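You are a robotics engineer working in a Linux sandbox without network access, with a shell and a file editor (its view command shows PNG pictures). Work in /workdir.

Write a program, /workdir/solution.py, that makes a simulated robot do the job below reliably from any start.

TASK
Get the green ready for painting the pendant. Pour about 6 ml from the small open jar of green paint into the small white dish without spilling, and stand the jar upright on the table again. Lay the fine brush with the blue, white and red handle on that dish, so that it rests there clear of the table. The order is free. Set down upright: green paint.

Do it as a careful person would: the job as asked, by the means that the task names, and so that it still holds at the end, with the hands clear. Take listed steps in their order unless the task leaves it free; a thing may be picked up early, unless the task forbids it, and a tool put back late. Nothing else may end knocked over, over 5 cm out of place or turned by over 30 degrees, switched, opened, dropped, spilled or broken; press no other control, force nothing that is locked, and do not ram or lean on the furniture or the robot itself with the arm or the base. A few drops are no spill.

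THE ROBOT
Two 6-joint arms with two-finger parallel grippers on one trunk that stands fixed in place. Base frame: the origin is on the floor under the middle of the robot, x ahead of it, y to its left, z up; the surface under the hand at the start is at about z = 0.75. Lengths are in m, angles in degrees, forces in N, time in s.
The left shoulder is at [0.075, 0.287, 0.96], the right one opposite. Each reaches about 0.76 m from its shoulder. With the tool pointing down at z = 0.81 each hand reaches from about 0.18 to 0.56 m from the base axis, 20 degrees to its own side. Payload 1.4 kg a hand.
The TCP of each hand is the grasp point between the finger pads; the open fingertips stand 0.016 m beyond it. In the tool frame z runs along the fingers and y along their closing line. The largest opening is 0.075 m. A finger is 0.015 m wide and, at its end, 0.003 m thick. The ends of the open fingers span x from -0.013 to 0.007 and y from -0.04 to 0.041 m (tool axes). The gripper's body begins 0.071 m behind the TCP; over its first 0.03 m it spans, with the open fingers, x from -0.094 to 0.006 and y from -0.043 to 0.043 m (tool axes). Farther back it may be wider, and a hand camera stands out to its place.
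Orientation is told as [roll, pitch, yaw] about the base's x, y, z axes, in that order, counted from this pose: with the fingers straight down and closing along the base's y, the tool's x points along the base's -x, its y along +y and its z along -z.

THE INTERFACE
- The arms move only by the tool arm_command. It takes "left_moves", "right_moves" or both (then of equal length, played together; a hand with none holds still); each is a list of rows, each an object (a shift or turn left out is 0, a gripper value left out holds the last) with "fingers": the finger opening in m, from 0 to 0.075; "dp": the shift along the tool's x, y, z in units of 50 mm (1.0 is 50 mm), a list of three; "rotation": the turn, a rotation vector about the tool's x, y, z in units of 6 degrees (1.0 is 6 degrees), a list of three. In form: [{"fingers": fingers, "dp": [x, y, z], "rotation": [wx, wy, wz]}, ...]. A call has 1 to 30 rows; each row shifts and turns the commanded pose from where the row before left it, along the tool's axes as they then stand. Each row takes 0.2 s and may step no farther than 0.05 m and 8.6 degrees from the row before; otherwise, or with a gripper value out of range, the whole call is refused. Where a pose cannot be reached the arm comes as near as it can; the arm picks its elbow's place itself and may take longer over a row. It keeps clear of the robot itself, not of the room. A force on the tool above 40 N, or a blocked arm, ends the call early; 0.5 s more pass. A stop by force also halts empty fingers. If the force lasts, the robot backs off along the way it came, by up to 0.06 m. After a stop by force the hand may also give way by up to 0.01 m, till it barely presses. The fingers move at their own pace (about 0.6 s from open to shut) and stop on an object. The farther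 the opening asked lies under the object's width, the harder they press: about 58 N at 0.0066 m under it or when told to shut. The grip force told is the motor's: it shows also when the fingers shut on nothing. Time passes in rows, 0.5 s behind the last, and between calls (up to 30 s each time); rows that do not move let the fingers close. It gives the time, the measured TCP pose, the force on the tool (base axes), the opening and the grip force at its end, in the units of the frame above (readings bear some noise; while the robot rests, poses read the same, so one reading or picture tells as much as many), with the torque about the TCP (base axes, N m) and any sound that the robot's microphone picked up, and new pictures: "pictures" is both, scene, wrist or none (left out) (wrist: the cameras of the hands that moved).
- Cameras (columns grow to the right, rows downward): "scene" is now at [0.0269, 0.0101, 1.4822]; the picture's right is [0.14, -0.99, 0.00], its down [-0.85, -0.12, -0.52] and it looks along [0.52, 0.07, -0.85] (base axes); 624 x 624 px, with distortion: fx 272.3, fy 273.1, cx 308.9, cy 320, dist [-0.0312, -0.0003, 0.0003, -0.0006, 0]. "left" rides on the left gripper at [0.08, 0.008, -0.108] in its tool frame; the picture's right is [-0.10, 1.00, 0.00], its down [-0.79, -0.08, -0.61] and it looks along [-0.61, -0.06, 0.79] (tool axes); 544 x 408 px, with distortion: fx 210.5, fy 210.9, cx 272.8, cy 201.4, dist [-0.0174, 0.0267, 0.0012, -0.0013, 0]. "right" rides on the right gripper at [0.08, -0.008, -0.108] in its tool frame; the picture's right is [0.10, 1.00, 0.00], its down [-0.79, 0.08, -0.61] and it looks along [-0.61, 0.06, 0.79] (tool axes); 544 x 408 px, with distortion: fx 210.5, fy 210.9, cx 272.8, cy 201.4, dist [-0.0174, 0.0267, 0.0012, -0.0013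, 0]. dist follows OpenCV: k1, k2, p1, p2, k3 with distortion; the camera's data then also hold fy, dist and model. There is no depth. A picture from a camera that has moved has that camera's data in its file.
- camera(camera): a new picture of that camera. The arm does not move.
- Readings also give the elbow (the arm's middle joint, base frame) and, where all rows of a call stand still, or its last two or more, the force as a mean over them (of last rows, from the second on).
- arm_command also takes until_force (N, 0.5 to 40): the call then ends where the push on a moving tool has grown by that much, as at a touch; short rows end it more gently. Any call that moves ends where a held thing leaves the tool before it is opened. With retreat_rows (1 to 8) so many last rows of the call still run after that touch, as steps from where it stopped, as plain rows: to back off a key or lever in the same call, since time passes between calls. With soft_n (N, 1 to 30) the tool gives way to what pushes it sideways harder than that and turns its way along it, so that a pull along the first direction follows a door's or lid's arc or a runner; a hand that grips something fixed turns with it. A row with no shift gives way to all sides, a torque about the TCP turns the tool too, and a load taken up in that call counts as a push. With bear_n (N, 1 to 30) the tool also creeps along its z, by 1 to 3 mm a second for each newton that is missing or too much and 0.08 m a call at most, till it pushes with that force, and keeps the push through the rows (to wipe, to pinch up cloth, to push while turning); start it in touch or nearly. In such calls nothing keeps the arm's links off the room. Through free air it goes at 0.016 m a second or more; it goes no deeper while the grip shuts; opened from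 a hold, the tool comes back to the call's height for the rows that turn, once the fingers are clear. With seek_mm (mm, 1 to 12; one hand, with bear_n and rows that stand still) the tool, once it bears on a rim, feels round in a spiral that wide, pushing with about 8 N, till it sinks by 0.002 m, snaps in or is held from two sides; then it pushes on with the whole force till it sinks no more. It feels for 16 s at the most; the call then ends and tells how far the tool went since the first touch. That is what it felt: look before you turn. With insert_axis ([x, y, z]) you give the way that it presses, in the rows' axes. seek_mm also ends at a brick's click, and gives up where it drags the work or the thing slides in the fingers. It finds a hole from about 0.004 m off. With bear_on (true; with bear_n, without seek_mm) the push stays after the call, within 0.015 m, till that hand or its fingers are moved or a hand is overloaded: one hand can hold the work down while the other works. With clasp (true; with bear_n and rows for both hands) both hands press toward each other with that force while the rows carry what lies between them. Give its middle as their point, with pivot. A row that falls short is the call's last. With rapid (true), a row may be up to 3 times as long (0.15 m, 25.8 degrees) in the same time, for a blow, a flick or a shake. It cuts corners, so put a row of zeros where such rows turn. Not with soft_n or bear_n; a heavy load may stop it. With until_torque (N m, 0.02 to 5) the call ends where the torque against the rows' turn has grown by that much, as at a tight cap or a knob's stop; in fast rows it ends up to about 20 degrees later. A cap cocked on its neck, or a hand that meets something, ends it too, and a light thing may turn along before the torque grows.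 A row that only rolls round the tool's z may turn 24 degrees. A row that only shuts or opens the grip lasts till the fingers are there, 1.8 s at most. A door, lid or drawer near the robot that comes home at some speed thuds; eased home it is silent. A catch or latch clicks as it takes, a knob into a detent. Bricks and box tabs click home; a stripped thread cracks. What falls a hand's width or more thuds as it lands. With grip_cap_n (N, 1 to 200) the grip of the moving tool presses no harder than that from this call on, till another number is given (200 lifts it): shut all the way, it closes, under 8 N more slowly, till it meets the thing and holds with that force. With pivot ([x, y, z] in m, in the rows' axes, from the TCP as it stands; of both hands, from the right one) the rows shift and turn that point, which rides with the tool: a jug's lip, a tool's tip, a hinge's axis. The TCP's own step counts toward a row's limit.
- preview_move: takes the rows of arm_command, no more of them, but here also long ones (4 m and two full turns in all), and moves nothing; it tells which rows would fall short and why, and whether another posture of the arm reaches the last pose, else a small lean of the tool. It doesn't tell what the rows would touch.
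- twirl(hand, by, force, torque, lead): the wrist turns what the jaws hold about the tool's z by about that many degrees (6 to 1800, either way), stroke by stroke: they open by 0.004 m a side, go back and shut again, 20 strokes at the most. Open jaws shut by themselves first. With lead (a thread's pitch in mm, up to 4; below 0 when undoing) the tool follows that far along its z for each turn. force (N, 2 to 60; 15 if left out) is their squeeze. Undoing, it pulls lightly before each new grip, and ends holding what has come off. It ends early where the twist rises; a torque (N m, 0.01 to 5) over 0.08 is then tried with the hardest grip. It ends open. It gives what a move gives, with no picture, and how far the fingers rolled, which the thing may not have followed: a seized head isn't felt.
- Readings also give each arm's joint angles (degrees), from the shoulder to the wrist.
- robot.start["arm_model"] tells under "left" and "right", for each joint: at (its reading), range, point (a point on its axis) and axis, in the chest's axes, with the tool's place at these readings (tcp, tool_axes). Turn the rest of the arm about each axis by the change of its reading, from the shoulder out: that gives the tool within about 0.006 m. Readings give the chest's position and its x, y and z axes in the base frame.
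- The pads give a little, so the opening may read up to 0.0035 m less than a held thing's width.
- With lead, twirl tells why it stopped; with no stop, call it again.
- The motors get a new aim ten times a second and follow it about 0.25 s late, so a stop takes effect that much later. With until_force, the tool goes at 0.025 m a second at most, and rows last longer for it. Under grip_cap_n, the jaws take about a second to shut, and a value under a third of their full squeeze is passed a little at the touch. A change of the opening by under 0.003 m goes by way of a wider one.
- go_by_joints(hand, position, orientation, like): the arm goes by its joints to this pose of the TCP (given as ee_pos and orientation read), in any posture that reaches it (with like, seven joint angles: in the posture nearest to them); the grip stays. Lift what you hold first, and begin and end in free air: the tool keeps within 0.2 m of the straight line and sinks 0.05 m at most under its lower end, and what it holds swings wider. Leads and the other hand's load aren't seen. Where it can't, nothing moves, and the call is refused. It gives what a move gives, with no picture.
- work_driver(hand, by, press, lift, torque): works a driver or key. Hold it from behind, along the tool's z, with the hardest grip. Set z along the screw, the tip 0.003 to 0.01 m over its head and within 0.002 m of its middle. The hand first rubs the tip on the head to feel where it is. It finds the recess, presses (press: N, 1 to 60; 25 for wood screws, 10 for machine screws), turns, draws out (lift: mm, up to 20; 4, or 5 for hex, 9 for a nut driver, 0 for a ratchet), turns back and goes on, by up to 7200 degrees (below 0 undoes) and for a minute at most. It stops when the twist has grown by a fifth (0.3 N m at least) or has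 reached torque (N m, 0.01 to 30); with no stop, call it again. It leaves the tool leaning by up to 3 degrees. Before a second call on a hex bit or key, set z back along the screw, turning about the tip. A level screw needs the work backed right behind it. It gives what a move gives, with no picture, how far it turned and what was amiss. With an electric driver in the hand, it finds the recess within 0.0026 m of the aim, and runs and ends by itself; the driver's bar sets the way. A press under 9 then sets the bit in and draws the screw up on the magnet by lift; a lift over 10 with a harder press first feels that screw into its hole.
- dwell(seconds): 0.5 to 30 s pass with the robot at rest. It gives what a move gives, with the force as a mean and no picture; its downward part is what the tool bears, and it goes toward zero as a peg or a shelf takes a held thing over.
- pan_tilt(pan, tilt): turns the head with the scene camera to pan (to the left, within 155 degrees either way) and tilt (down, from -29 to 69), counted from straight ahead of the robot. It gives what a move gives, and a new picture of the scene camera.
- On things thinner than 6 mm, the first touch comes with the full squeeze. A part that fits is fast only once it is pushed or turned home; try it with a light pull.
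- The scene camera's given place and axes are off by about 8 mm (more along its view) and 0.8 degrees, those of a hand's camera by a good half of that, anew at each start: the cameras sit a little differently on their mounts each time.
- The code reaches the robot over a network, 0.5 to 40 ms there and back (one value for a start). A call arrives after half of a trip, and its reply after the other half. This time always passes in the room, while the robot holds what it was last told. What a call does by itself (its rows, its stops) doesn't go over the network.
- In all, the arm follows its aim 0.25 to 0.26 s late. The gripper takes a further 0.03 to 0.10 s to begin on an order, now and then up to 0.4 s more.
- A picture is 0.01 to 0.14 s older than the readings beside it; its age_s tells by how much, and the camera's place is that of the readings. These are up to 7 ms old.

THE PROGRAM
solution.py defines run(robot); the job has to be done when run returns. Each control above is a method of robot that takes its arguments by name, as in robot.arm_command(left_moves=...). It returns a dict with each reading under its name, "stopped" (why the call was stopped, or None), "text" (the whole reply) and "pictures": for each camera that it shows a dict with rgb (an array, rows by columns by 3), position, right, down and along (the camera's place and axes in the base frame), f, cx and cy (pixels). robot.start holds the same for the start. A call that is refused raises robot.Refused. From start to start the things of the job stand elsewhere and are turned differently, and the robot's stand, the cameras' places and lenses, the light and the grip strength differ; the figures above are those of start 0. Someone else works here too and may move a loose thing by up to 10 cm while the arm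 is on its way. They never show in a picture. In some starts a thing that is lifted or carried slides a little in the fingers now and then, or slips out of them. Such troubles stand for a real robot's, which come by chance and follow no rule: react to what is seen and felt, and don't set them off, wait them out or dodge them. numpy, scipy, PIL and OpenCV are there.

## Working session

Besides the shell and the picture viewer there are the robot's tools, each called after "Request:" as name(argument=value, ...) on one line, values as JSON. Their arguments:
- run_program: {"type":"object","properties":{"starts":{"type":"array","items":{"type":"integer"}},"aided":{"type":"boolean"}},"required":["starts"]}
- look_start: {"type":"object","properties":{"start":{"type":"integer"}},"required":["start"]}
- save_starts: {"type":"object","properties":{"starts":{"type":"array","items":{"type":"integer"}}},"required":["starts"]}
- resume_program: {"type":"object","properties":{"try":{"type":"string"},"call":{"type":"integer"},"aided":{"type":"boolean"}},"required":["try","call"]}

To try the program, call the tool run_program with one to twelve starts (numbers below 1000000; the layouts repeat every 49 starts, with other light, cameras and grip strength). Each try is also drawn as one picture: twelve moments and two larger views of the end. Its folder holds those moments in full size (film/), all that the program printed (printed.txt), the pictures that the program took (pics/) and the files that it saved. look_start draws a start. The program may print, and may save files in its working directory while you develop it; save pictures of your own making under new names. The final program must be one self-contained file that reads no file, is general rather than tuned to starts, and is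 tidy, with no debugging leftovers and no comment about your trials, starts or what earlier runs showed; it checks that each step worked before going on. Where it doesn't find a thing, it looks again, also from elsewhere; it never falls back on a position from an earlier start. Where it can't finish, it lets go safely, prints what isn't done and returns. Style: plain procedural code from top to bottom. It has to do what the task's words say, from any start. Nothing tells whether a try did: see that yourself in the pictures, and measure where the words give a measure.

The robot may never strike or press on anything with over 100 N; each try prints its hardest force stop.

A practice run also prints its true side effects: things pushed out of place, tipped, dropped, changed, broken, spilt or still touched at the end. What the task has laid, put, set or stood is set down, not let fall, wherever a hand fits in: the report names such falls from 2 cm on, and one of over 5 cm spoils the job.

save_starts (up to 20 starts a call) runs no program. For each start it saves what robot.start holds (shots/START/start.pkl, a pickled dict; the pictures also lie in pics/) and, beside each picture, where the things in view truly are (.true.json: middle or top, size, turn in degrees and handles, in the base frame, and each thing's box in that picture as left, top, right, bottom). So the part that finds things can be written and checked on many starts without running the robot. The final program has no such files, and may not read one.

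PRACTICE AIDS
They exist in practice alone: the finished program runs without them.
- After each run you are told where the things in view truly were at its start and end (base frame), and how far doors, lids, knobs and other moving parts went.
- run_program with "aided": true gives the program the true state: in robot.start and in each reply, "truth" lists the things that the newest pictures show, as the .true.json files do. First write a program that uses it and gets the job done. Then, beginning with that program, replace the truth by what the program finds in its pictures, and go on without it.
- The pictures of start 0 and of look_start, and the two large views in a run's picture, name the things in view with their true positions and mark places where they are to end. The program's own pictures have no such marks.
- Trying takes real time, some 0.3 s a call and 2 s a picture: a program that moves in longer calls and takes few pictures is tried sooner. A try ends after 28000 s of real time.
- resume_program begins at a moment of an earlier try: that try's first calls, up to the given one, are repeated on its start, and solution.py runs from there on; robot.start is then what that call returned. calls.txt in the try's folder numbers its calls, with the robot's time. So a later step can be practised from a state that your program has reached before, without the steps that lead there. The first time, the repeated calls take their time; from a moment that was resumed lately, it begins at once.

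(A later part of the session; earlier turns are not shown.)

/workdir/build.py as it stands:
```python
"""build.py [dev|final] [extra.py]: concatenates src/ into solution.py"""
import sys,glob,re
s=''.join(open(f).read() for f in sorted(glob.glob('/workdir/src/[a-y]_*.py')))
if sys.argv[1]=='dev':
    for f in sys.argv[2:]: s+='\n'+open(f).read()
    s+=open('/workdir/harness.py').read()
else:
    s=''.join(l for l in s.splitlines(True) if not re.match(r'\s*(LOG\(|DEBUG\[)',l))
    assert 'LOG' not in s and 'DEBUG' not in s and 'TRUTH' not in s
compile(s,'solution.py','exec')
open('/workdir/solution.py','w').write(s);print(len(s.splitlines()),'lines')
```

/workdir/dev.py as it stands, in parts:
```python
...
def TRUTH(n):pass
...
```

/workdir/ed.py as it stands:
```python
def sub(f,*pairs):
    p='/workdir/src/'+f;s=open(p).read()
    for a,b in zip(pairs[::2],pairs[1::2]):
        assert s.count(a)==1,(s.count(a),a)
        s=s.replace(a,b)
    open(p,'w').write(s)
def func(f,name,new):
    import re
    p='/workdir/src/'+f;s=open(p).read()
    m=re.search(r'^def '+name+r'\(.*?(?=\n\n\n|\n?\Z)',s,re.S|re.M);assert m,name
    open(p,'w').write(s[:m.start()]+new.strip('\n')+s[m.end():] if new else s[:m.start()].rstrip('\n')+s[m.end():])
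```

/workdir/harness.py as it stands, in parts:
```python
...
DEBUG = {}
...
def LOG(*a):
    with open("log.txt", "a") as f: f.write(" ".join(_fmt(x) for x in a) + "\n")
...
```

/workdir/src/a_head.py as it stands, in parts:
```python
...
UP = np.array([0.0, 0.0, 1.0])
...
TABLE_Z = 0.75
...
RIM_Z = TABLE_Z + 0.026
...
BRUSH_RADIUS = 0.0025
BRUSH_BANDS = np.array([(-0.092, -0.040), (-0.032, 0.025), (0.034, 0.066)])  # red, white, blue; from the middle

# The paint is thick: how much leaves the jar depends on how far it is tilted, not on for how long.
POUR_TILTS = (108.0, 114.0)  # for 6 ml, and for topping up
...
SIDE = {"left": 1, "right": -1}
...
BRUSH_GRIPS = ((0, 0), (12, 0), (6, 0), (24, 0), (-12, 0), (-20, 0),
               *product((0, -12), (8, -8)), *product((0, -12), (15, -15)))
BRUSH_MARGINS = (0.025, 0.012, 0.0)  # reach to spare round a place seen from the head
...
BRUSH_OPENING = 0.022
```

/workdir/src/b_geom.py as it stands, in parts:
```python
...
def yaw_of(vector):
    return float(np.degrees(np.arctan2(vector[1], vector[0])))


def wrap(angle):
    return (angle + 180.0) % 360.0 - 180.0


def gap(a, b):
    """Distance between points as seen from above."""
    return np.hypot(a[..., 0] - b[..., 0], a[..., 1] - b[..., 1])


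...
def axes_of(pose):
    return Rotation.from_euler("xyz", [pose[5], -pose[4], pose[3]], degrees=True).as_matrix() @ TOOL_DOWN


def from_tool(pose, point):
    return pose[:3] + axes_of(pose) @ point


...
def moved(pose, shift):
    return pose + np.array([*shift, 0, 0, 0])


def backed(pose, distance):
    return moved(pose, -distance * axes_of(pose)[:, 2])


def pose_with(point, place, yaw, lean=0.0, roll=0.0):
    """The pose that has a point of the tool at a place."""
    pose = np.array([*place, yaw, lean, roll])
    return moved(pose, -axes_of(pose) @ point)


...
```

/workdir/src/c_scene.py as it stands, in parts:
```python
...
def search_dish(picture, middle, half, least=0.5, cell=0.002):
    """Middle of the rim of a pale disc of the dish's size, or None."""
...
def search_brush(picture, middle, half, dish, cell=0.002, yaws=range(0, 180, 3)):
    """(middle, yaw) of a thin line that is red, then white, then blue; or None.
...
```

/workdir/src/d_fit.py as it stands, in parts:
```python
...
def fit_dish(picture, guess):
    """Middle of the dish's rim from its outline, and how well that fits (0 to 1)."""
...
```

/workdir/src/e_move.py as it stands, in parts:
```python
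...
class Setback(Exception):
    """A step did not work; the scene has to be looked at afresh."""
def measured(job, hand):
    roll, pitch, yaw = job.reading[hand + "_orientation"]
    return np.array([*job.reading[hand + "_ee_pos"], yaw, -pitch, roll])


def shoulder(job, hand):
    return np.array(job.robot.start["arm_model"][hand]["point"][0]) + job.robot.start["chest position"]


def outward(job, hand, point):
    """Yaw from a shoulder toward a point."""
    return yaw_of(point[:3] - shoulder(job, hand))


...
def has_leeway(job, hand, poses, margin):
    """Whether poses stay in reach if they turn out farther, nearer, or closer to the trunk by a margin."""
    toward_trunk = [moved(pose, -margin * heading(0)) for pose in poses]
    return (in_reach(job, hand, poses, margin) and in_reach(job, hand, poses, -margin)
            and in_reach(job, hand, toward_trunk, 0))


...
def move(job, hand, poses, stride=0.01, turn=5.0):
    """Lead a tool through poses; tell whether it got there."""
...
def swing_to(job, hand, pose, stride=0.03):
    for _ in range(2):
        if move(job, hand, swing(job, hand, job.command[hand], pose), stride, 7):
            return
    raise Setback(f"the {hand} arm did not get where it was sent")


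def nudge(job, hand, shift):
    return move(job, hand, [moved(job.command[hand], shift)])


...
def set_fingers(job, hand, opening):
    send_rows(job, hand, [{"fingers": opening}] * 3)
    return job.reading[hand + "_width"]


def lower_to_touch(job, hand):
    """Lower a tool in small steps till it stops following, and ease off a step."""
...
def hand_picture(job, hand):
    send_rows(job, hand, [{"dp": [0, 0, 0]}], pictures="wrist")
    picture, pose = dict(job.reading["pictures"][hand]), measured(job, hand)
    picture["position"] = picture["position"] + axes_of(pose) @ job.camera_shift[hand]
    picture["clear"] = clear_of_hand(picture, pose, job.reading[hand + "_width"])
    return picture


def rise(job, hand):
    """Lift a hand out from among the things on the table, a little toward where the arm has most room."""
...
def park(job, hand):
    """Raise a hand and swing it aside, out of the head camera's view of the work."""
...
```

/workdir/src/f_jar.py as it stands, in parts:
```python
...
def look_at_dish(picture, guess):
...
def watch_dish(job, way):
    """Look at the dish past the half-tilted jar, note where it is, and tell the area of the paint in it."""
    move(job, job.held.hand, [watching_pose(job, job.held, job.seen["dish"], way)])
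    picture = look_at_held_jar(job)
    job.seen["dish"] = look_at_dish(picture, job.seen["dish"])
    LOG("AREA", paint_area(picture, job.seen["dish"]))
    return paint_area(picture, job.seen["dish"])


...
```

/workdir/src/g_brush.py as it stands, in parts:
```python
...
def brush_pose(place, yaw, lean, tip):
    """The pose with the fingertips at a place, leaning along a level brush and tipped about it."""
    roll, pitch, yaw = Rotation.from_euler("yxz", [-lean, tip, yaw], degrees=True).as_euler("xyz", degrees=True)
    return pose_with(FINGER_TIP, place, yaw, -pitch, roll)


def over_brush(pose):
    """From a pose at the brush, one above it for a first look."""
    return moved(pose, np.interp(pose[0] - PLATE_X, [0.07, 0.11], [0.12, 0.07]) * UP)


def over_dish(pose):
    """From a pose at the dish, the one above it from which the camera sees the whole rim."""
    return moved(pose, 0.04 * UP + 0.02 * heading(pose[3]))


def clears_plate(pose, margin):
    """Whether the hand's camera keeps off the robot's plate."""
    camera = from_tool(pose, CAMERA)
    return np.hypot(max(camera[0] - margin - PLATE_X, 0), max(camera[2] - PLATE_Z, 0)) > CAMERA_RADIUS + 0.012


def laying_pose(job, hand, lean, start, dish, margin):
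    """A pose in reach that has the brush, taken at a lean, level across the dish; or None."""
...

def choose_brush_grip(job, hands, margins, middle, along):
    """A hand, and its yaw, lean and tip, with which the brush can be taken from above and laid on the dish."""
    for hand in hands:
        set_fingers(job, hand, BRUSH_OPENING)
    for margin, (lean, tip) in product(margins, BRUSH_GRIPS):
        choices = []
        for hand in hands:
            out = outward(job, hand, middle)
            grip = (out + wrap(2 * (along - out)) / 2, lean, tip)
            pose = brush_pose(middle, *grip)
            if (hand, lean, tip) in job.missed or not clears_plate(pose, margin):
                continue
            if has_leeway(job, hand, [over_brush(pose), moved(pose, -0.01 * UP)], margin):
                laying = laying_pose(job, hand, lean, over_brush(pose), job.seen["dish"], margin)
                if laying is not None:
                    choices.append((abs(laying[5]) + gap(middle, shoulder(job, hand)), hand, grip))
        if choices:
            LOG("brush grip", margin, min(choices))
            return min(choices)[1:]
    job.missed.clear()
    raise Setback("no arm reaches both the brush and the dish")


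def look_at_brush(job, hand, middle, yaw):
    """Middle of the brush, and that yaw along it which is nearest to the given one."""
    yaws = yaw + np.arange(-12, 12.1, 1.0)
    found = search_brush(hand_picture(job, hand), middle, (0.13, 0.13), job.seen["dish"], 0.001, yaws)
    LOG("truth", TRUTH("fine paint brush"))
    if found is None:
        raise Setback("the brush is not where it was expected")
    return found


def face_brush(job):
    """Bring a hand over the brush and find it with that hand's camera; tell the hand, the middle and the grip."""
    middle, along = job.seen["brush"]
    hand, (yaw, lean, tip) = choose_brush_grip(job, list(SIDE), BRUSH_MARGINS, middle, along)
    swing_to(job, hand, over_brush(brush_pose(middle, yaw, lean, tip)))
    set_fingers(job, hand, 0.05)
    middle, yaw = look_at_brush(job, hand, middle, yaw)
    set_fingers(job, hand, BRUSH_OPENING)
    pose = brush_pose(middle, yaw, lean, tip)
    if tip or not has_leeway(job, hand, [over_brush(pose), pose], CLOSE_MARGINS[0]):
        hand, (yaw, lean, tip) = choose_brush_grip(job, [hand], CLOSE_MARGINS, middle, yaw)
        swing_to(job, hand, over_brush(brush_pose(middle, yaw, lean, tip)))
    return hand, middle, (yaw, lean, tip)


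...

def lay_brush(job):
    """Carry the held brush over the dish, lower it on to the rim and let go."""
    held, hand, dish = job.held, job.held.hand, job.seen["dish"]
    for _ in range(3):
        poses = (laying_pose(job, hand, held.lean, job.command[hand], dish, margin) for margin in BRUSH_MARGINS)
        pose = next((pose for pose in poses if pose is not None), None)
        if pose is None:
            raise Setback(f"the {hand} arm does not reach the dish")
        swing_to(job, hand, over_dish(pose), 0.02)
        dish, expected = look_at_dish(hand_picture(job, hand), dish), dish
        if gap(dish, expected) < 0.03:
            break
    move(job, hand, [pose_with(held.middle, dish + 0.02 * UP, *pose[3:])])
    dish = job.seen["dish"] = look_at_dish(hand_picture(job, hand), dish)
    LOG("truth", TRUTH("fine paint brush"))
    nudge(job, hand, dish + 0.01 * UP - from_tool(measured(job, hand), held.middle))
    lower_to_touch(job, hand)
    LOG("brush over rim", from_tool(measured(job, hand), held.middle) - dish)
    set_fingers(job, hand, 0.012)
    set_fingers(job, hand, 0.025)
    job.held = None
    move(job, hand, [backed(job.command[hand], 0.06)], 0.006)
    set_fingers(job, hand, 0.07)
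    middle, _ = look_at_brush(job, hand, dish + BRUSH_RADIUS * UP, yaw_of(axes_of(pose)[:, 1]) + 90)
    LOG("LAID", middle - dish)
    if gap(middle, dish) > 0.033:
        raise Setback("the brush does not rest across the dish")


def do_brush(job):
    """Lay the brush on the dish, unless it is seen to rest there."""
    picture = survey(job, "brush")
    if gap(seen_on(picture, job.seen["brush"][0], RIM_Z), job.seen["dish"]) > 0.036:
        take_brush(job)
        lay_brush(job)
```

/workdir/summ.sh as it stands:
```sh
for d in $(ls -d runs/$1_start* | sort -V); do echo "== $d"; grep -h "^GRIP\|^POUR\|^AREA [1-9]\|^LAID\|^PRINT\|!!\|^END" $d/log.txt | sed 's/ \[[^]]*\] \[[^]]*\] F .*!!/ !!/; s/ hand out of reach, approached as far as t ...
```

```bash
cd /workdir && cp -r src old/src3; for s in 12 14 19 23 24 32 38; do echo "== $s"; grep -h "^search_brush\|^brush grip\|^PRINT\|^brush in tool\|^LAID" runs/030_start$s/log.txt | cut -c1-70 | head -13 | tr '\n' ';' | sed 's/search_brush/sb/g'; echo; done; awk '/^brush grip/{f=1} f&&/^PRINT/{exit} f' runs/030_start14/log.txt | sed 's/right hand would fall short//; s/left hand would fall short//' | cut -c1-120 | uniq -c | head -50
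```

```text
== 12
sb 0.2964 [0.2126 -0.1978 0.75] 60;brush grip 0.025 [0.1838 right [60 -12 8]];sb 0.6996 [0.1968 -0.2067 0.75] 54;brush grip 0.007 [0.1657 right [54 -20 0]];sb 0.5391 [0.2006 -0.2075 0.75] 56;sb 0.583 [0.2007 -0.2082 0.75] 55;sb 0.5755 [0.2012 -0.2066 0.7566] 55;brush in tool [-0.0009 0.0003 0.0153] -1.3;sb 0.8313 [0.3203 0.1058 0.7843] 147.4;LAID [0.0027 -0.0023 0.0025];sb 0.4949 [0.333 0.1068 0.75] 150;
== 14
sb 0.4138 [0.2206 -0.1402 0.75] 129;brush grip 0 [0.4685 left [-51 0 -15]];sb 0.8218 [0.2123 -0.1386 0.75] -51;PRINT Setback: no arm reaches both the brush and the dish;sb 0.4138 [0.2206 -0.1402 0.75] 129;brush grip 0 [0.4685 left [-51 0 -15]];sb 0.7946 [0.2121 -0.14 0.75] -51;PRINT Setback: no arm reaches both the brush and the dish;sb 0.4154 [0.2206 -0.1402 0.75] 129;brush grip 0 [0.4685 left [-51 0 -15]];sb 0.8165 [0.2123 -0.1384 0.75] -52;PRINT Setback: no arm reaches both the brush and the dish;sb 0.4058 [0.2206 -0.1402 0.75] 129;
== 19
sb 0.4306 [0.2175 -0.1201 0.75] 78;brush grip 0.025 [0.2389 right [78 -12 8]];sb 0.8568 [0.1958 -0.1065 0.75] 75;brush grip 0.007 [0.2362 right [75 -12 8]];sb 0.8764 [0.1956 -0.1091 0.75] 75;sb 0.8338 [0.1955 -0.1075 0.75] 75;sb 0.8272 [0.1983 -0.1067 0.7555] 75;brush in tool [-0.0013 -0.0008 0.0144] -1.8;sb 0.8333 [0.3036 0.1116 0.7845] -31.48;LAID [-0.0023 0.0067 0.0025];sb 0.2942 [0.3318 0.1006 0.75] 150;
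== 23
sb 0.4532 [0.2249 -0.1029 0.75] 81;brush grip 0.025 [0.2568 right [81 -12 0]];sb 0.8557 [0.2184 -0.1023 0.75] 80;sb 0.08944 [0.2525 -0.1371 0.75] 76;PRINT Setback: the brush is not where it was expected;sb 0.363 [0.2797 -0.0393 0.75] 78;brush grip 0.025 [0.3408 right [78 0 0]];sb 0.8781 [0.2734 -0.0332 0.75] 77;sb 0.8738 [0.2732 -0.0316 0.75] 77;sb 0.877 [0.2741 -0.0303 0.75] 77;sb 0.8621 [0.2735 -0.0348 0.7545] 77;brush in tool [0.0043 -0.0011 0.0135] -0.3;sb 0.8396 [0.3596 0.0721 0.7812] -37.15;
== 24
sb 0.3264 [0.221 -0.0961 0.75] 39;brush grip 0.025 [0.2599 right [39 -12 0]];sb 0.8784 [0.2199 -0.0819 0.75] 41;sb 0.8882 [0.2691 -0.159 0.75] 41;sb 0.8384 [0.2788 -0.1618 0.75] 41;sb 0.8745 [0.2781 -0.1618 0.75] 42;sb 0.7997 [0.27 -0.1655 0.7496] 41;brush in tool [0.0132 0.0029 0.0173] 0.4;sb 0.8366 [0.2475 0.1387 0.7845] 156.2;LAID [0.0041 0.0031 0.0025];sb 0.1478 [0.2552 0.1372 0.75] 156;
== 32
sb 0.28 [0.2434 -0.0439 0.75] 6;brush grip 0.025 [0.3148 right [6 -12 0]];sb 0.8377 [0.2432 -0.0465 0.75] 7;sb 0.8316 [0.2473 -0.0434 0.75] 7;sb 0.8325 [0.2487 -0.0428 0.75] 7;sb 0.8468 [0.2494 -0.0442 0.75] 7;sb 0.8294 [0.2436 -0.0413 0.7561] 6;brush in tool [0.0072 0.0018 0.0162] -1.7;sb 0.7503 [0.3975 -0.0282 0.7813] 161.8;LAID [-0.0041 0.0019 0.0025];sb 0.2654 [0.408 -0.0276 0.75] 159;
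== 38
sb 0.6061 [0.2241 -0.132 0.75] 102;brush grip 0.012 [0.2347 right [102 24 0]];sb 0.7973 [0.2206 -0.121 0.75] 100;sb 0.9451 [0.2194 -0.1176 0.75] 101;sb 0.9261 [0.2189 -0.1172 0.75] 101;sb 0.9167 [0.2196 -0.1186 0.7529] 101;brush in tool [0.0013 -0.0001 0.0156] -0.3;sb 0.7995 [0.3302 0.0795 0.7816] -65.51;LAID [0.0026 0.0028 0.0025];sb 0.302 [0.3432 0.0684 0.75] 114;
      1 brush grip 0 [0.4685 left [-51 0 -15]]
      1    #162 t=118.3 l 26 [0.2241 -0.1357 0.8877] [-14 -0.9 -51.6] F [-4.9 9 -1.7] w 0.0219 0.1
      1    #163 t=120.0 l 3 [0.2241 -0.1358 0.888] [-14 -1 -51.7] F [0.7 -0.2 0.1] w 0.0499 0.1
      1    #164 t=120.7 lP 1 [0.2241 -0.1358 0.888] [-14 -1 -51.7] F [0.1 0.6 -0.2] w 0.0499 0
      1 search_brush 0.8218 [0.2123 -0.1386 0.75] -51
      1 truth [[0.213 -0.142 0.753] -53 0]
      1    #165 t=122.2 l 3 [0.2242 -0.1358 0.888] [-14 -1 -51.7] F [0.2 -0.5 -0.1] w 0.0219 0
      1    #166 t=123.3 l 3 [0.2242 -0.1358 0.888] [-14 -1 -51.7] F [0.3 0.1 0] w 0.0219 0
      1       pv l : row 1, 2 (row 1: joint 4 at its end (1 is at the shoulder); short by 0.011 m and 14.0 degrees; no clear pos
      1       pv l : row 1, 2 (row 1: joint 4 at its end (1 is at the shoulder); short by 0.012 m and 22.0 degrees; no clear pos
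      1       pv l : row 1, 2 (row 1: joint 4 at its end (1 is at the shoulder); short by 0.012 m and 20.0 degrees; no clear pos
      1       pv l : row 1, 2 (row 1: joint 4 at its end (1 is at the shoulder); short by 0.009 m and 11.0 degrees; no clear pos
      1       pv l : row 1, 2 (row 1: joint 4 at its end (1 is at the shoulder); short by 0.007 m and 8.0 degrees; no clear post
      1       pv l : row 1, 2 (row 1: joint 4 at its end (1 is at the shoulder); short by 0.008 m and 13.0 degrees; no clear pos
      1       pv l : row 1, 2 (row 1: joint 4 at its end (1 is at the shoulder); short by 0.009 m and 21.0 degrees; no clear pos
      1       pv l : row 1, 2 (row 1: joint 4 at its end (1 is at the shoulder); short by 0.009 m and 20.0 degrees; no clear pos
      1       pv l : row 1, 2 (row 1: joint 4 at its end (1 is at the shoulder); short by 0.007 m and 10.0 degrees; no clear pos
      1       pv l : row 1, 2 (row 1: joint 4 at its end (1 is at the shoulder); short by 0.004 m and 8.0 degrees; no clear post
```

```bash
cd /workdir && cat > e1.py <<'EOF'
from ed import *
func('g_brush.py','choose_brush_grip','''def choose_brush_grip(job, hands, margins, middle, along):
    """A hand, and its yaw, lean and tip, with which the brush can be taken from above and laid on the dish."""
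    for hand in hands:
        set_fingers(job, hand, BRUSH_OPENING)
    for margin, (lean, tip) in product(margins, BRUSH_GRIPS):
        choices = []
        for hand, yaw in product(hands, (along, along + 180)):
            pose, twist = brush_pose(middle, yaw, lean, tip), abs(wrap(yaw - outward(job, hand, middle)))
            if twist > 115 or (hand, lean, tip) in job.missed or not clears_plate(pose, margin):
                continue
            turned = [brush_pose(middle, yaw + turn, lean, tip) for turn in (-200 * margin, 200 * margin)]
            if has_leeway(job, hand, [*map(over_brush, turned), moved(pose, -0.01 * UP)], margin):
                laying = laying_pose(job, hand, lean, over_brush(pose), job.seen["dish"], margin)
                if laying is not None:
                    cost = abs(laying[5]) + gap(middle, shoulder(job, hand)) + twist / 1000
                    choices.append((cost, hand, (yaw, lean, tip)))
        if choices:
            LOG("brush grip", margin, min(choices))
            return min(choices)[1:]
    job.missed.clear()
    raise Setback("no arm reaches both the brush and the dish")
''')
func('g_brush.py','look_at_brush','''def look_at_brush(job, hand, middle, yaw, within=0.03):
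    """Middle and yaw of the brush, which has to lie near the given ones."""
    yaws = yaw + np.arange(-12, 12.1, 1.0)
    found = search_brush(hand_picture(job, hand), middle, (0.13, 0.13), job.seen["dish"], 0.001, yaws)
    LOG("truth", TRUTH("fine paint brush"))
    if found is None or gap(found[0], middle) > within:
        raise Setback("the brush is not where it was expected")
    return found
''')
sub('g_brush.py','''    middle, yaw = look_at_brush(job, hand, middle, yaw)
    set_fingers(job, hand, BRUSH_OPENING)''','''    middle, yaw = look_at_brush(job, hand, middle, yaw, 0.06)
    set_fingers(job, hand, BRUSH_OPENING)''')
func('g_brush.py','lay_brush','''def bring_brush_over_dish(job):
    """Carry the held brush to just above the dish, and follow the dish if it has been moved; tell the pose."""
    held, hand = job.held, job.held.hand
    for _ in range(4):
        dish = job.seen["dish"]
        poses = (laying_pose(job, hand, held.lean, job.command[hand], dish, margin) for margin in BRUSH_MARGINS)
        pose = next((pose for pose in poses if pose is not None), None)
        if pose is None:
            break
        swing_to(job, hand, over_dish(pose), 0.02)
        if look_at_dish(job, hand_picture(job, hand)) < 0.03:
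            move(job, hand, [pose_with(held.middle, job.seen["dish"] + 0.02 * UP, *pose[3:])])
            if look_at_dish(job, hand_picture(job, hand)) < 0.02:
                return pose
            rise(job, hand)
    raise Setback(f"the {hand} arm does not reach the dish")


def lay_brush(job):
    """Lower the held brush on to the rim of the dish, let go and see that it rests there."""
    held, hand = job.held, job.held.hand
    pose, dish = bring_brush_over_dish(job), job.seen["dish"]
    LOG("truth", TRUTH("fine paint brush"))
    nudge(job, hand, dish + 0.01 * UP - from_tool(measured(job, hand), held.middle))
    lower_to_touch(job, hand)
    LOG("brush over rim", from_tool(measured(job, hand), held.middle) - dish)
    set_fingers(job, hand, 0.012)
    set_fingers(job, hand, 0.025)
    job.held = None
    move(job, hand, [backed(job.command[hand], 0.06)], 0.006)
    set_fingers(job, hand, 0.07)
    look_at_brush(job, hand, dish + BRUSH_RADIUS * UP, yaw_of(axes_of(pose)[:, 1]) + 90, RESTING_GAP)
    LOG("LAID", DEBUG["brush"][1] - dish)
''')
sub('g_brush.py','> 0.036:','> RESTING_GAP:')
sub('a_head.py','''# red, white, blue; from the middle
''','''# red, white, blue; from the middle
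RESTING_GAP = 0.033  # farthest from the dish's middle that the brush's middle rests safely
''')
func('f_jar.py','look_at_dish','''def look_at_dish(job, picture):
    """Note where the dish is in a hand's picture, and tell how far that is from where it was last seen."""
    expected = job.seen["dish"]
    rough = search_dish(picture, expected, (0.14, 0.14), 0.15)
    dish, quality = fit_dish(picture, expected if rough is None else rough)
    LOG("fit_dish", dish, quality, np.degrees(DEBUG["slope"]), "truth", TRUTH("mixing dish"))
    if quality < 0.5 or abs(dish[2] - RIM_Z) > 0.03:
        raise Setback("the dish is not where it was expected")
    job.seen["dish"] = dish
    return gap(dish, expected)
''')
sub('f_jar.py','''    job.seen["dish"] = look_at_dish(picture, job.seen["dish"])
''','''    look_at_dish(job, picture)
''')
EOF
python e1.py; cat > exp/p2.py <<'EOF'
def run(robot):
    job = SimpleNamespace(robot=robot, reading=robot.start, command={}, camera_shift={}, held=None, seen={}, missed=set())
    for hand in SIDE: job.command[hand] = measured(job, hand)
    for hand in SIDE: park(job, hand); set_fingers(job,hand,BRUSH_OPENING)
    globals()['set_fingers']=lambda *a:0
    out=open("map.txt","w")
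    for b,d in [((0.2,y),(0.36,0.17)) for y in (-0.04,-0.1,-0.16,-0.22,-0.3)]+[((0.21,-0.15),(0.5,0.15)),((0.25,-0.28),(0.39,0.25)),((0.55,-0.15),(0.5,0.15)),((0.45,-0.25),(0.45,0.26)),((0.56,0.0),(0.4,0.1))]:
      line=[]
      for yaw in range(0,180,22):
        job.seen={"dish":np.array([*d,RIM_Z])}
        try: h,g=choose_brush_grip(job,list(SIDE),(0.007,),np.array([*b,TABLE_Z]),yaw); line.append("%s%3d,%3d"%(h[0],g[1],g[2]))
        except Setback: line.append("  NONE  ")
      out.write("%-28s %s\n"%(str((b,d))," | ".join(line)));out.flush()
EOF
python build.py dev exp/p2.py
```

```text
1184 lines
```

Request:
run_program(starts=[14], aided=true)

```text
start 14: the program ran to its end; ended at 25 s after 2173 calls; force stops 0; side effects: none; picture: runs/031_start14/film.png
truly, at the start (base frame, m): green paint jar middle [0.418, -0.074, 0.768], turned 168.0 degrees; mixing dish middle [0.362, 0.174, 0.763], turned -21.0 degrees; work table top [0.715, 0.0, 0.75], turned -90.0 degrees; fine paint brush middle [0.213, -0.142, 0.753], turned -53.0 degrees; half-painted pendant middle [0.5, -0.001, 0.751], turned -90.0 degrees; green paint jar lid middle [0.552, -0.097, 0.755], turned -90.0 degrees; flat paint brush middle [0.455, 0.335, 0.754], turned -98.0 degrees; blue paint jar lid middle [0.575, -0.275, 0.785], turned -80.0 degrees; wooden liner brush middle [0.465, -0.345, 0.753], turned 103.0 degrees; resin brush middle [0.488, 0.335, 0.753], turned -94.0 degrees; blue paint jar middle [0.575, -0.275, 0.768], turned -80.0 degrees; cotton bud middle [0.535, -0.36, 0.752], turned 70.0 degrees; red and white earring middle [0.647, -0.174, 0.751], turned 122.0 degrees; cotton bud middle [0.558, -0.385, 0.752], turned 81.0 degrees
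truly, at the end (base frame, m): green paint jar middle [0.418, -0.074, 0.768], turned 168.0 degrees; mixing dish middle [0.362, 0.174, 0.763], turned -21.0 degrees; work table top [0.715, 0.0, 0.75], turned -90.0 degrees; fine paint brush middle [0.213, -0.142, 0.753], turned -53.0 degrees; sponge middle [0.48, -0.5, 0.766]; wooden liner brush middle [0.465, -0.345, 0.753], turned 103.0 degrees; flat paint brush middle [0.455, 0.335, 0.754], turned -98.0 degrees; yellow pendant middle [0.53, 0.56, 0.805], turned -90.0 degrees; banding wheel middle [0.53, 0.56, 0.798], turned to -0.0 degrees (shut 0.0, open 360.0); resin brush middle [0.488, 0.335, 0.753], turned -94.0 degrees; cotton bud middle [0.535, -0.36, 0.752], turned 70.0 degrees; pencil middle [0.43, 0.62, 0.754], turned -86.0 degrees; cotton bud middle [0.558, -0.385, 0.752], turned 81.0 degrees; banding wheel base middle [0.53, 0.56, 0.768], turned -90.0 degrees; necklace middle [0.572, -0.462, 0.752], turned -90.0 degrees; blue paint jar lid middle [0.575, -0.275, 0.785], turned -80.0 degrees
truly, parts that move: banding wheel turns from 0 (shut) to 360 (open) degrees: -0 at the start, -0 to -0 on the way, -0 at the end
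```

```bash
cd /workdir && cat runs/031_start14/map.txt; python build.py dev
```

```text
((0.2, -0.04), (0.36, 0.17)) l-12,  0 | l-12,  0 | l-12,  0 | r-20,  0 | r  0, 15 | l-12, -8 | l-12,  0 | l-12,  0 | l-12,  0
((0.2, -0.1), (0.36, 0.17))  l-12,  0 | l-12,  0 | l-12,  0 | r-20,  0 | r  0, 15 | l  0,-15 | r-12,  0 | r-12,  0 | l-12,  0
((0.2, -0.16), (0.36, 0.17)) r-12,  0 | l-12,  0 | r-12,  0 | r-20,  0 | r  0,  8 | r-12, -8 | r-12,  0 | r-12,  0 | r-12,  0
((0.2, -0.22), (0.36, 0.17)) r-12,  0 | r-12,  0 | r-12,  0 | r-20,  0 | r  0,  8 | r-12, -8 | r-12,  0 | r-12,  0 | r-12,  0
((0.2, -0.3), (0.36, 0.17))  r-20,  0 | r-12,  0 | r-12,  0 | r-20,  0 | r  0,  8 | r-12, -8 | r-12,  0 | r-20,  0 | r-20,  0
((0.21, -0.15), (0.5, 0.15)) r-12,  0 | l-12,  0 | r-12,  0 | r-12,  0 | r  0,  8 | r-12,  0 | r-12,  0 | r-12,  0 | r-12,  0
((0.25, -0.28), (0.39, 0.25)) r-12,  0 | r-12,  0 | r-12,  0 | r  0,  0 | r  0,  0 | r  0,  0 | r-12,  0 | r-12,  0 | r-12,  0
((0.55, -0.15), (0.5, 0.15)) r 12,  0 | r 12,  0 | r 12,  0 | r 12,  0 | r  0,  0 | r  0,  0 | r  0,  0 | r 12,  0 | r 12,  0
((0.45, -0.25), (0.45, 0.26)) r  0,  0 | r  0,  0 | r  0,  0 | r  0,  0 | r  0,  0 | r  0,  0 | r  0,  0 | r  0,  0 | r  0,  0
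((0.56, 0.0), (0.4, 0.1))      NONE   | r 24,  0 | r 24,  0 | l  0,-15 |   NONE   | r  0, 15 | l 24,  0 | l 24,  0 |   NONE  
1170 lines
```

```bash
cd /workdir && sed -i 's/\*product((0, -12), (15, -15)))/*product((0, -12, 24), (15, -15)))/' src/a_head.py && python build.py dev
```

```text
1170 lines
```

Request:
run_program(starts=[10,11,13,14,15,18,20,22], aided=true)

```text
start 10: the program ran to its end; ended at 166 s after 173 calls; force stops 0; side effects: none; picture: runs/032_start10/film.png
truly, at the start (base frame, m): green paint jar middle [0.603, 0.02, 0.768], turned 57.0 degrees; mixing dish middle [0.438, 0.088, 0.763], turned -9.0 degrees; work table top [0.765, -0.05, 0.75], turned -90.0 degrees; fine paint brush middle [0.45, -0.156, 0.753], turned 142.0 degrees; half-painted pendant middle [0.55, -0.052, 0.751], turned -90.0 degrees; flat paint brush middle [0.505, 0.285, 0.754], turned -98.0 degrees; resin brush middle [0.538, 0.285, 0.753], turned -94.0 degrees; green paint jar lid middle [0.602, -0.147, 0.755], turned -90.0 degrees; wooden liner brush middle [0.515, -0.395, 0.753], turned 103.0 degrees; blue paint jar lid middle [0.625, -0.325, 0.785], turned -80.0 degrees; blue paint jar middle [0.625, -0.325, 0.768], turned -80.0 degrees
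truly, at the end (base frame, m): green paint jar middle [0.586, 0.057, 0.768], turned -25.0 degrees; mixing dish middle [0.438, 0.087, 0.763], turned -4.0 degrees; work table top [0.765, -0.05, 0.75], turned -90.0 degrees; fine paint brush middle [0.44, 0.09, 0.778], turned 145.0 degrees; yellow pendant middle [0.58, 0.51, 0.805], turned -90.0 degrees; pencil middle [0.48, 0.57, 0.754], turned -86.0 degrees; banding wheel middle [0.58, 0.51, 0.798], turned to -0.0 degrees (shut 0.0, open 360.0); wooden liner brush middle [0.515, -0.395, 0.753], turned 103.0 degrees; flat paint brush middle [0.505, 0.285, 0.754], turned -98.0 degrees; sponge middle [0.53, -0.55, 0.766]; banding wheel base middle [0.58, 0.51, 0.768], turned -90.0 degrees; resin brush middle [0.538, 0.285, 0.753], turned -94.0 degrees; cotton bud middle [0.585, -0.41, 0.752], turned 70.0 degrees; cotton bud middle [0.608, -0.435, 0.752], turned 81.0 degrees; blue paint jar lid middle [0.625, -0.325, 0.785], turned -80.0 degrees; necklace middle [0.622, -0.512, 0.752], turned -90.0 degrees
truly, parts that move: banding wheel turns from 0 (shut) to 360 (open) degrees: -0 at the start, -0 to -0 on the way, -0 at the end

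start 11: the program ran to its end; ended at 163 s after 158 calls; force stops 0; side effects: none; picture: runs/032_start11/film.png
truly, at the start (base frame, m): green paint jar middle [0.443, -0.08, 0.768], turned -114.0 degrees; mixing dish middle [0.375, 0.074, 0.763], turned 171.0 degrees; work table top [0.715, 0.0, 0.75], turned -90.0 degrees; fine paint brush middle [0.351, -0.169, 0.753], turned -66.0 degrees; half-painted pendant middle [0.5, -0.001, 0.751], turned -90.0 degrees; flat paint brush middle [0.455, 0.335, 0.754], turned -98.0 degrees; resin brush middle [0.488, 0.335, 0.753], turned -94.0 degrees; green paint jar lid middle [0.552, -0.097, 0.755], turned -90.0 degrees; wooden liner brush middle [0.465, -0.345, 0.753], turned 103.0 degrees; blue paint jar lid middle [0.575, -0.275, 0.785], turned -80.0 degrees; blue paint jar middle [0.575, -0.275, 0.768], turned -80.0 degrees
truly, at the end (base frame, m): green paint jar middle [0.389, -0.071, 0.768], turned -112.0 degrees; mixing dish middle [0.375, 0.074, 0.763], turned 170.0 degrees; work table top [0.715, 0.0, 0.75], turned -90.0 degrees; fine paint brush middle [0.383, 0.075, 0.778], turned -49.0 degrees; sponge middle [0.48, -0.5, 0.766]; flat paint brush middle [0.455, 0.335, 0.754], turned -98.0 degrees; wooden liner brush middle [0.465, -0.345, 0.753], turned 103.0 degrees; yellow pendant middle [0.53, 0.56, 0.805], turned -90.0 degrees; banding wheel middle [0.53, 0.56, 0.798], turned to -0.0 degrees (shut 0.0, open 360.0); resin brush middle [0.488, 0.335, 0.753], turned -94.0 degrees; pencil middle [0.43, 0.62, 0.754], turned -86.0 degrees; cotton bud middle [0.535, -0.36, 0.752], turned 70.0 degrees; banding wheel base middle [0.53, 0.56, 0.768], turned -90.0 degrees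; cotton bud middle [0.558, -0.385, 0.752], turned 81.0 degrees; necklace middle [0.572, -0.462, 0.752], turned -90.0 degrees; blue paint jar lid middle [0.575, -0.275, 0.785], turned -80.0 degrees
truly, parts that move: banding wheel turns from 0 (shut) to 360 (open) degrees: -0 at the start, -0 to -0 on the way, -0 at the end

start 13: the program ran to its end; ended at 188 s after 220 calls; force stops 0; side effects: none; picture: runs/032_start13/film.png
truly, at the start (base frame, m): green paint jar middle [0.44, -0.045, 0.768], turned -95.0 degrees; mixing dish middle [0.413, 0.156, 0.763], turned 29.0 degrees; work table top [0.715, 0.0, 0.75], turned -90.0 degrees; fine paint brush middle [0.246, -0.052, 0.753], turned 77.0 degrees; flat paint brush middle [0.455, 0.335, 0.754], turned -98.0 degrees; wooden liner brush middle [0.465, -0.345, 0.753], turned 103.0 degrees; sponge middle [0.48, -0.5, 0.766]; resin brush middle [0.488, 0.335, 0.753], turned -94.0 degrees; cotton bud middle [0.535, -0.36, 0.752], turned 70.0 degrees; cotton bud middle [0.558, -0.385, 0.752], turned 81.0 degrees; necklace middle [0.572, -0.462, 0.752], turned -90.0 degrees; blue paint jar lid middle [0.575, -0.275, 0.785], turned -80.0 degrees; blue paint jar middle [0.575, -0.275, 0.768], turned -80.0 degrees; half-painted pendant middle [0.5, -0.001, 0.751], turned -90.0 degrees; water glass middle [0.65, -0.365, 0.787], turned -90.0 degrees; yellow pendant middle [0.53, 0.56, 0.805], turned -90.0 degrees
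truly, at the end (base frame, m): green paint jar middle [0.54, 0.081, 0.768], turned -37.0 degrees; mixing dish middle [0.413, 0.156, 0.763], turned 29.0 degrees; work table top [0.715, 0.0, 0.75], turned -90.0 degrees; fine paint brush middle [0.415, 0.164, 0.778], turned 97.0 degrees; sponge middle [0.48, -0.5, 0.766]; wooden liner brush middle [0.465, -0.345, 0.753], turned 103.0 degrees; flat paint brush middle [0.455, 0.335, 0.754], turned -98.0 degrees; yellow pendant middle [0.53, 0.56, 0.805], turned -90.0 degrees; banding wheel middle [0.53, 0.56, 0.798], turned to -0.0 degrees (shut 0.0, open 360.0); resin brush middle [0.488, 0.335, 0.753], turned -94.0 degrees; cotton bud middle [0.535, -0.36, 0.752], turned 70.0 degrees; pencil middle [0.43, 0.62, 0.754], turned -86.0 degrees; cotton bud middle [0.558, -0.385, 0.752], turned 81.0 degrees; banding wheel base middle [0.53, 0.56, 0.768], turned -90.0 degrees; necklace middle [0.572, -0.462, 0.752], turned -90.0 degrees; blue paint jar lid middle [0.575, -0.275, 0.785], turned -80.0 degrees
truly, parts that move: banding wheel turns from 0 (shut) to 360 (open) degrees: -0 at the start, -0 to -0 on the way, -0 at the end
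Setback: the brush is not where it was expected

start 14: the program ran to its end; ended at 164 s after 175 calls; force stops 0; side effects: none; picture: runs/032_start14/film.png
truly, at the start (base frame, m): green paint jar middle [0.418, -0.074, 0.768], turned 168.0 degrees; mixing dish middle [0.362, 0.174, 0.763], turned -21.0 degrees; work table top [0.715, 0.0, 0.75], turned -90.0 degrees; fine paint brush middle [0.213, -0.142, 0.753], turned -53.0 degrees; half-painted pendant middle [0.5, -0.001, 0.751], turned -90.0 degrees; green paint jar lid middle [0.552, -0.097, 0.755], turned -90.0 degrees; flat paint brush middle [0.455, 0.335, 0.754], turned -98.0 degrees; blue paint jar lid middle [0.575, -0.275, 0.785], turned -80.0 degrees; wooden liner brush middle [0.465, -0.345, 0.753], turned 103.0 degrees; resin brush middle [0.488, 0.335, 0.753], turned -94.0 degrees; blue paint jar middle [0.575, -0.275, 0.768], turned -80.0 degrees; cotton bud middle [0.535, -0.36, 0.752], turned 70.0 degrees; red and white earring middle [0.647, -0.174, 0.751], turned 122.0 degrees; cotton bud middle [0.558, -0.385, 0.752], turned 81.0 degrees
truly, at the end (base frame, m): green paint jar middle [0.458, 0.068, 0.768], turned -137.0 degrees; mixing dish middle [0.362, 0.174, 0.763], turned -23.0 degrees; work table top [0.715, 0.0, 0.75], turned -90.0 degrees; fine paint brush middle [0.368, 0.175, 0.778], turned -26.0 degrees; sponge middle [0.48, -0.5, 0.766]; wooden liner brush middle [0.465, -0.345, 0.753], turned 103.0 degrees; flat paint brush middle [0.455, 0.335, 0.754], turned -98.0 degrees; yellow pendant middle [0.53, 0.56, 0.805], turned -90.0 degrees; banding wheel middle [0.53, 0.56, 0.798], turned to -0.0 degrees (shut 0.0, open 360.0); resin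 brush middle [0.488, 0.335, 0.753], turned -94.0 degrees; cotton bud middle [0.535, -0.36, 0.752], turned 70.0 degrees; pencil middle [0.43, 0.62, 0.754], turned -86.0 degrees; cotton bud middle [0.558, -0.385, 0.752], turned 81.0 degrees; banding wheel base middle [0.53, 0.56, 0.768], turned -90.0 degrees; necklace middle [0.572, -0.462, 0.752], turned -90.0 degrees; blue paint jar lid middle [0.575, -0.275, 0.785], turned -80.0 degrees
truly, parts that move: banding wheel turns from 0 (shut) to 360 (open) degrees: -0 at the start, -0 to -0 on the way, -0 at the end

start 15: the program ran to its end; ended at 162 s after 163 calls; force stops 0; side effects: none; picture: runs/032_start15/film.png
truly, at the start (base frame, m): green paint jar middle [0.598, 0.111, 0.768], turned 62.0 degrees; mixing dish middle [0.416, 0.124, 0.763], turned 84.0 degrees; work table top [0.715, 0.05, 0.75], turned -90.0 degrees; fine paint brush middle [0.396, -0.103, 0.753], turned 68.0 degrees; half-painted pendant middle [0.5, 0.049, 0.751], turned -90.0 degrees; flat paint brush middle [0.455, 0.385, 0.754], turned -98.0 degrees; green paint jar lid middle [0.552, -0.047, 0.755], turned -90.0 degrees; resin brush middle [0.488, 0.385, 0.753], turned -94.0 degrees; wooden liner brush middle [0.465, -0.295, 0.753], turned 103.0 degrees; blue paint jar lid middle [0.575, -0.225, 0.785], turned -80.0 degrees; blue paint jar middle [0.575, -0.225, 0.768], turned -80.0 degrees; cotton bud middle [0.535, -0.31, 0.752], turned 70.0 degrees
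truly, at the end (base frame, m): green paint jar middle [0.559, 0.122, 0.768], turned 61.0 degrees; mixing dish middle [0.416, 0.124, 0.763], turned 86.0 degrees; work table top [0.715, 0.05, 0.75], turned -90.0 degrees; fine paint brush middle [0.417, 0.125, 0.778], turned 122.0 degrees; sponge middle [0.48, -0.45, 0.766]; flat paint brush middle [0.455, 0.385, 0.754], turned -98.0 degrees; resin brush middle [0.488, 0.385, 0.753], turned -94.0 degrees; wooden liner brush middle [0.465, -0.295, 0.753], turned 103.0 degrees; yellow pendant middle [0.53, 0.61, 0.805], turned -90.0 degrees; banding wheel middle [0.53, 0.61, 0.798], turned to -0.0 degrees (shut 0.0, open 360.0); necklace middle [0.572, -0.412, 0.752], turned -90.0 degrees; cotton bud middle [0.535, -0.31, 0.752], turned 70.0 degrees; cotton bud middle [0.558, -0.335, 0.752], turned 81.0 degrees; pencil middle [0.43, 0.67, 0.754], turned -86.0 degrees; banding wheel base middle [0.53, 0.61, 0.768], turned -90.0 degrees; blue paint jar lid middle [0.575, -0.225, 0.785], turned -80.0 degrees
truly, parts that move: banding wheel turns from 0 (shut) to 360 (open) degrees: -0 at the start, -0 to -0 on the way, -0 at the end

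start 18: the program ran to its end; ended at 212 s after 254 calls; force stops 0; side effects: none; picture: runs/032_start18/film.png
truly, at the start (base frame, m): green paint jar middle [0.457, -0.13, 0.768], turned -132.0 degrees; mixing dish middle [0.47, 0.128, 0.763], turned -78.0 degrees; work table top [0.715, 0.0, 0.75], turned -90.0 degrees; fine paint brush middle [0.371, 0.041, 0.753], turned 110.0 degrees; sponge middle [0.48, -0.5, 0.766]; wooden liner brush middle [0.465, -0.345, 0.753], turned 103.0 degrees; flat paint brush middle [0.455, 0.335, 0.754], turned -98.0 degrees; resin brush middle [0.488, 0.335, 0.753], turned -94.0 degrees; cotton bud middle [0.535, -0.36, 0.752], turned 70.0 degrees; half-painted pendant middle [0.5, -0.001, 0.751], turned -90.0 degrees; cotton bud middle [0.558, -0.385, 0.752], turned 81.0 degrees; necklace middle [0.572, -0.462, 0.752], turned -90.0 degrees; blue paint jar lid middle [0.575, -0.275, 0.785], turned -80.0 degrees; blue paint jar middle [0.575, -0.275, 0.768], turned -80.0 degrees; water glass middle [0.65, -0.365, 0.787], turned -90.0 degrees; green paint jar lid middle [0.552, -0.097, 0.755], turned -90.0 degrees
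truly, at the end (base frame, m): green paint jar middle [0.586, 0.04, 0.768], turned -71.0 degrees; mixing dish middle [0.47, 0.128, 0.763], turned -78.0 degrees; work table top [0.715, 0.0, 0.75], turned -90.0 degrees; fine paint brush middle [0.477, 0.129, 0.778], turned 95.0 degrees; sponge middle [0.48, -0.5, 0.766]; flat paint brush middle [0.455, 0.335, 0.754], turned -98.0 degrees; yellow pendant middle [0.53, 0.56, 0.805], turned -90.0 degrees; wooden liner brush middle [0.465, -0.345, 0.753], turned 103.0 degrees; banding wheel middle [0.53, 0.56, 0.798], turned to -0.0 degrees (shut 0.0, open 360.0); resin brush middle [0.488, 0.335, 0.753], turned -94.0 degrees; pencil middle [0.43, 0.62, 0.754], turned -86.0 degrees; banding wheel base middle [0.53, 0.56, 0.768], turned -90.0 degrees; cotton bud middle [0.535, -0.36, 0.752], turned 70.0 degrees; cotton bud middle [0.558, -0.385, 0.752], turned 81.0 degrees; necklace middle [0.572, -0.462, 0.752], turned -90.0 degrees; blue paint jar lid middle [0.575, -0.275, 0.785], turned -80.0 degrees
truly, parts that move: banding wheel turns from 0 (shut) to 360 (open) degrees: -0 at the start, -0 to -0 on the way, -0 at the end
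Setback: the brush is not where it was expected

start 20: the program ran to its end; ended at 170 s after 180 calls; force stops 0; side effects: none; picture: runs/032_start20/film.png
truly, at the start (base frame, m): green paint jar middle [0.635, 0.009, 0.768], turned -28.0 degrees; mixing dish middle [0.335, 0.137, 0.763], turned -37.0 degrees; work table top [0.715, 0.05, 0.75], turned -90.0 degrees; fine paint brush middle [0.281, -0.086, 0.753], turned -2.0 degrees; sponge middle [0.48, -0.45, 0.766]; flat paint brush middle [0.455, 0.385, 0.754], turned -98.0 degrees; wooden liner brush middle [0.465, -0.295, 0.753], turned 103.0 degrees; resin brush middle [0.488, 0.385, 0.753], turned -94.0 degrees; half-painted pendant middle [0.5, 0.049, 0.751], turned -90.0 degrees; cotton bud middle [0.535, -0.31, 0.752], turned 70.0 degrees; necklace middle [0.572, -0.412, 0.752], turned -90.0 degrees; cotton bud middle [0.558, -0.335, 0.752], turned 81.0 degrees; blue paint jar lid middle [0.575, -0.225, 0.785], turned -80.0 degrees; blue paint jar middle [0.575, -0.225, 0.768], turned -80.0 degrees; green paint jar lid middle [0.552, -0.047, 0.755], turned -90.0 degrees; yellow paint jar lid middle [0.705, 0.178, 0.785], turned -68.0 degrees
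truly, at the end (base frame, m): green paint jar middle [0.429, 0.021, 0.768], turned 16.0 degrees; mixing dish middle [0.335, 0.137, 0.763], turned -37.0 degrees; work table top [0.715, 0.05, 0.75], turned -90.0 degrees; fine paint brush middle [0.338, 0.142, 0.778], turned -25.0 degrees; sponge middle [0.48, -0.45, 0.766]; flat paint brush middle [0.455, 0.385, 0.754], turned -98.0 degrees; wooden liner brush middle [0.465, -0.295, 0.753], turned 103.0 degrees; resin brush middle [0.488, 0.385, 0.753], turned -94.0 degrees; yellow pendant middle [0.53, 0.61, 0.805], turned -90.0 degrees; banding wheel middle [0.53, 0.61, 0.798], turned to -0.0 degrees (shut 0.0, open 360.0); necklace middle [0.572, -0.412, 0.752], turned -90.0 degrees; cotton bud middle [0.535, -0.31, 0.752], turned 70.0 degrees; cotton bud middle [0.558, -0.335, 0.752], turned 81.0 degrees; pencil middle [0.43, 0.67, 0.754], turned -86.0 degrees; banding wheel base middle [0.53, 0.61, 0.768], turned -90.0 degrees; blue paint jar lid middle [0.575, -0.225, 0.785], turned -80.0 degrees
truly, parts that move: banding wheel turns from 0 (shut) to 360 (open) degrees: -0 at the start, -0 to -0 on the way, -0 at the end

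start 22: the program ran to its end; ended at 171 s after 164 calls; force stops 0; side effects: none; picture: runs/032_start22/film.png
truly, at the start (base frame, m): green paint jar middle [0.417, -0.203, 0.768], turned 49.0 degrees; mixing dish middle [0.315, 0.028, 0.763], turned -95.0 degrees; work table top [0.665, -0.05, 0.75], turned -90.0 degrees; fine paint brush middle [0.292, -0.174, 0.753], turned 39.0 degrees; half-painted pendant middle [0.45, -0.051, 0.751], turned -90.0 degrees; flat paint brush middle [0.405, 0.285, 0.754], turned -98.0 degrees; green paint jar lid middle [0.502, -0.147, 0.755], turned -90.0 degrees; resin brush middle [0.438, 0.285, 0.753], turned -94.0 degrees; blue paint jar lid middle [0.525, -0.325, 0.785], turned -80.0 degrees; wooden liner brush middle [0.415, -0.395, 0.753], turned 103.0 degrees; blue paint jar middle [0.525, -0.325, 0.768], turned -80.0 degrees; red and white earring middle [0.597, -0.224, 0.751], turned 122.0 degrees; cotton bud middle [0.485, -0.41, 0.752], turned 70.0 degrees; yellow paint jar lid middle [0.655, 0.078, 0.785], turned -68.0 degrees; cotton bud middle [0.508, -0.435, 0.752], turned 81.0 degrees
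truly, at the end (base frame, m): green paint jar middle [0.4, -0.131, 0.768], turned 92.0 degrees; mixing dish middle [0.315, 0.028, 0.763], turned -95.0 degrees; work table top [0.665, -0.05, 0.75], turned -90.0 degrees; fine paint brush middle [0.318, 0.03, 0.778], turned 55.0 degrees; yellow pendant middle [0.48, 0.51, 0.805], turned -90.0 degrees; banding wheel middle [0.48, 0.51, 0.798], turned to -0.0 degrees (shut 0.0, open 360.0); wooden liner brush middle [0.415, -0.395, 0.753], turned 103.0 degrees; sponge middle [0.43, -0.55, 0.766]; pencil middle [0.38, 0.57, 0.754], turned -86.0 degrees; banding wheel base middle [0.48, 0.51, 0.768], turned -90.0 degrees; cotton bud middle [0.485, -0.41, 0.752], turned 70.0 degrees; cotton bud middle [0.508, -0.435, 0.752], turned 81.0 degrees; flat paint brush middle [0.405, 0.285, 0.754], turned -98.0 degrees; blue paint jar lid middle [0.525, -0.325, 0.785], turned -80.0 degrees; resin brush middle [0.438, 0.285, 0.753], turned -94.0 degrees; necklace middle [0.522, -0.512, 0.752], turned -90.0 degrees
truly, parts that move: banding wheel turns from 0 (shut) to 360 (open) degrees: -0 at the start, -0 to -0 on the way, -0 at the end
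```

```bash
cd /workdir && sh summ.sh 032 90
```

```text
== runs/032_start10
GRIP 0.0279 59.7 [0.0042 0 0.0011] 44.2
AREA 500.5
POUR 44.2 107.5 [[0.464 0.098 0.836] -38 104] [[0.438 0.088 0.763] -9 0]
AREA 1258
LAID [0.0054 -0.0019 0.0025]
END calls 173 clock 166 real 287.8
== runs/032_start11
GRIP 0.0288 53.9 [0.0033 0 0.0032] 43.1
AREA 26.25
POUR 43.1 107.6 [[0.39 0.08 0.833] 114 108] [[0.375 0.074 0.763] 171 0]
AREA 1376
LAID [0.0058 0.0032 0.0025]
END calls 158 clock 163 real 273.2
== runs/032_start13
GRIP 0.0286 59.7 [0.0013 -0 0.001] 42.9
POUR 42.9 107.7 [[0.426 0.169 0.834] 117 107] [[0.413 0.156 0.763] 29 0]
AREA 1365
PRINT Setback: the brush is not where it was expected
LAID [0.0008 0.0056 0.0025]
END calls 220 clock 188.5 real 318.9
== runs/032_start14
GRIP 0.0274 50.8 [0.0045 0 0.0008] 43.7
AREA 59
POUR 43.7 107.4 [[0.373 0.187 0.837] 149 108] [[0.362 0.174 0.763] -21 0]
AREA 1412
LAID [0.0079 0.0008 0.0025]
END calls 175 clock 163.7 real 291.3
== runs/032_start15
GRIP 0.029 55 [0.0032 -0 0.0013] 35.5
AREA 174.5
POUR 35.5 107.8 [[0.422 0.13 0.851] -52 108] [[0.416 0.124 0.763] 84 0]
AREA 1358
LAID [-0.003 0.0046 0.0025]
END calls 163 clock 161.6 real 282
== runs/032_start18
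GRIP 0.0285 50.6 [0.0021 0 0.0008] 43.5
POUR 43.5 107.5 [[0.478 0.134 0.839] 132 110] [[0.47 0.128 0.763] -78 0]
AREA 1319
PRINT Setback: the brush is not where it was expected
LAID [0.0065 0.0001 0.0025]
END calls 254 clock 211.8 real 347.8
== runs/032_start20
GRIP 0.0285 55 [0.003 0 0.0015] 43.7
POUR 43.7 107 [[0.321 0.112 0.833] -114 108] [[0.335 0.137 0.763] -37 0]
AREA 1423
LAID [0.0067 0.0041 0.0025]
END calls 180 clock 170.4 real 302.6
== runs/032_start22
GRIP 0.0279 59 [0.0019 -0 0.0023] 43.7
AREA 230.8
POUR 43.7 107.2 [[0.297 0.013 0.831] 159 106] [[0.315 0.028 0.763] -95 0]
AREA 1366
LAID [0.0024 0.0039 0.0025]
END calls 164 clock 171.4 real 298.5
```

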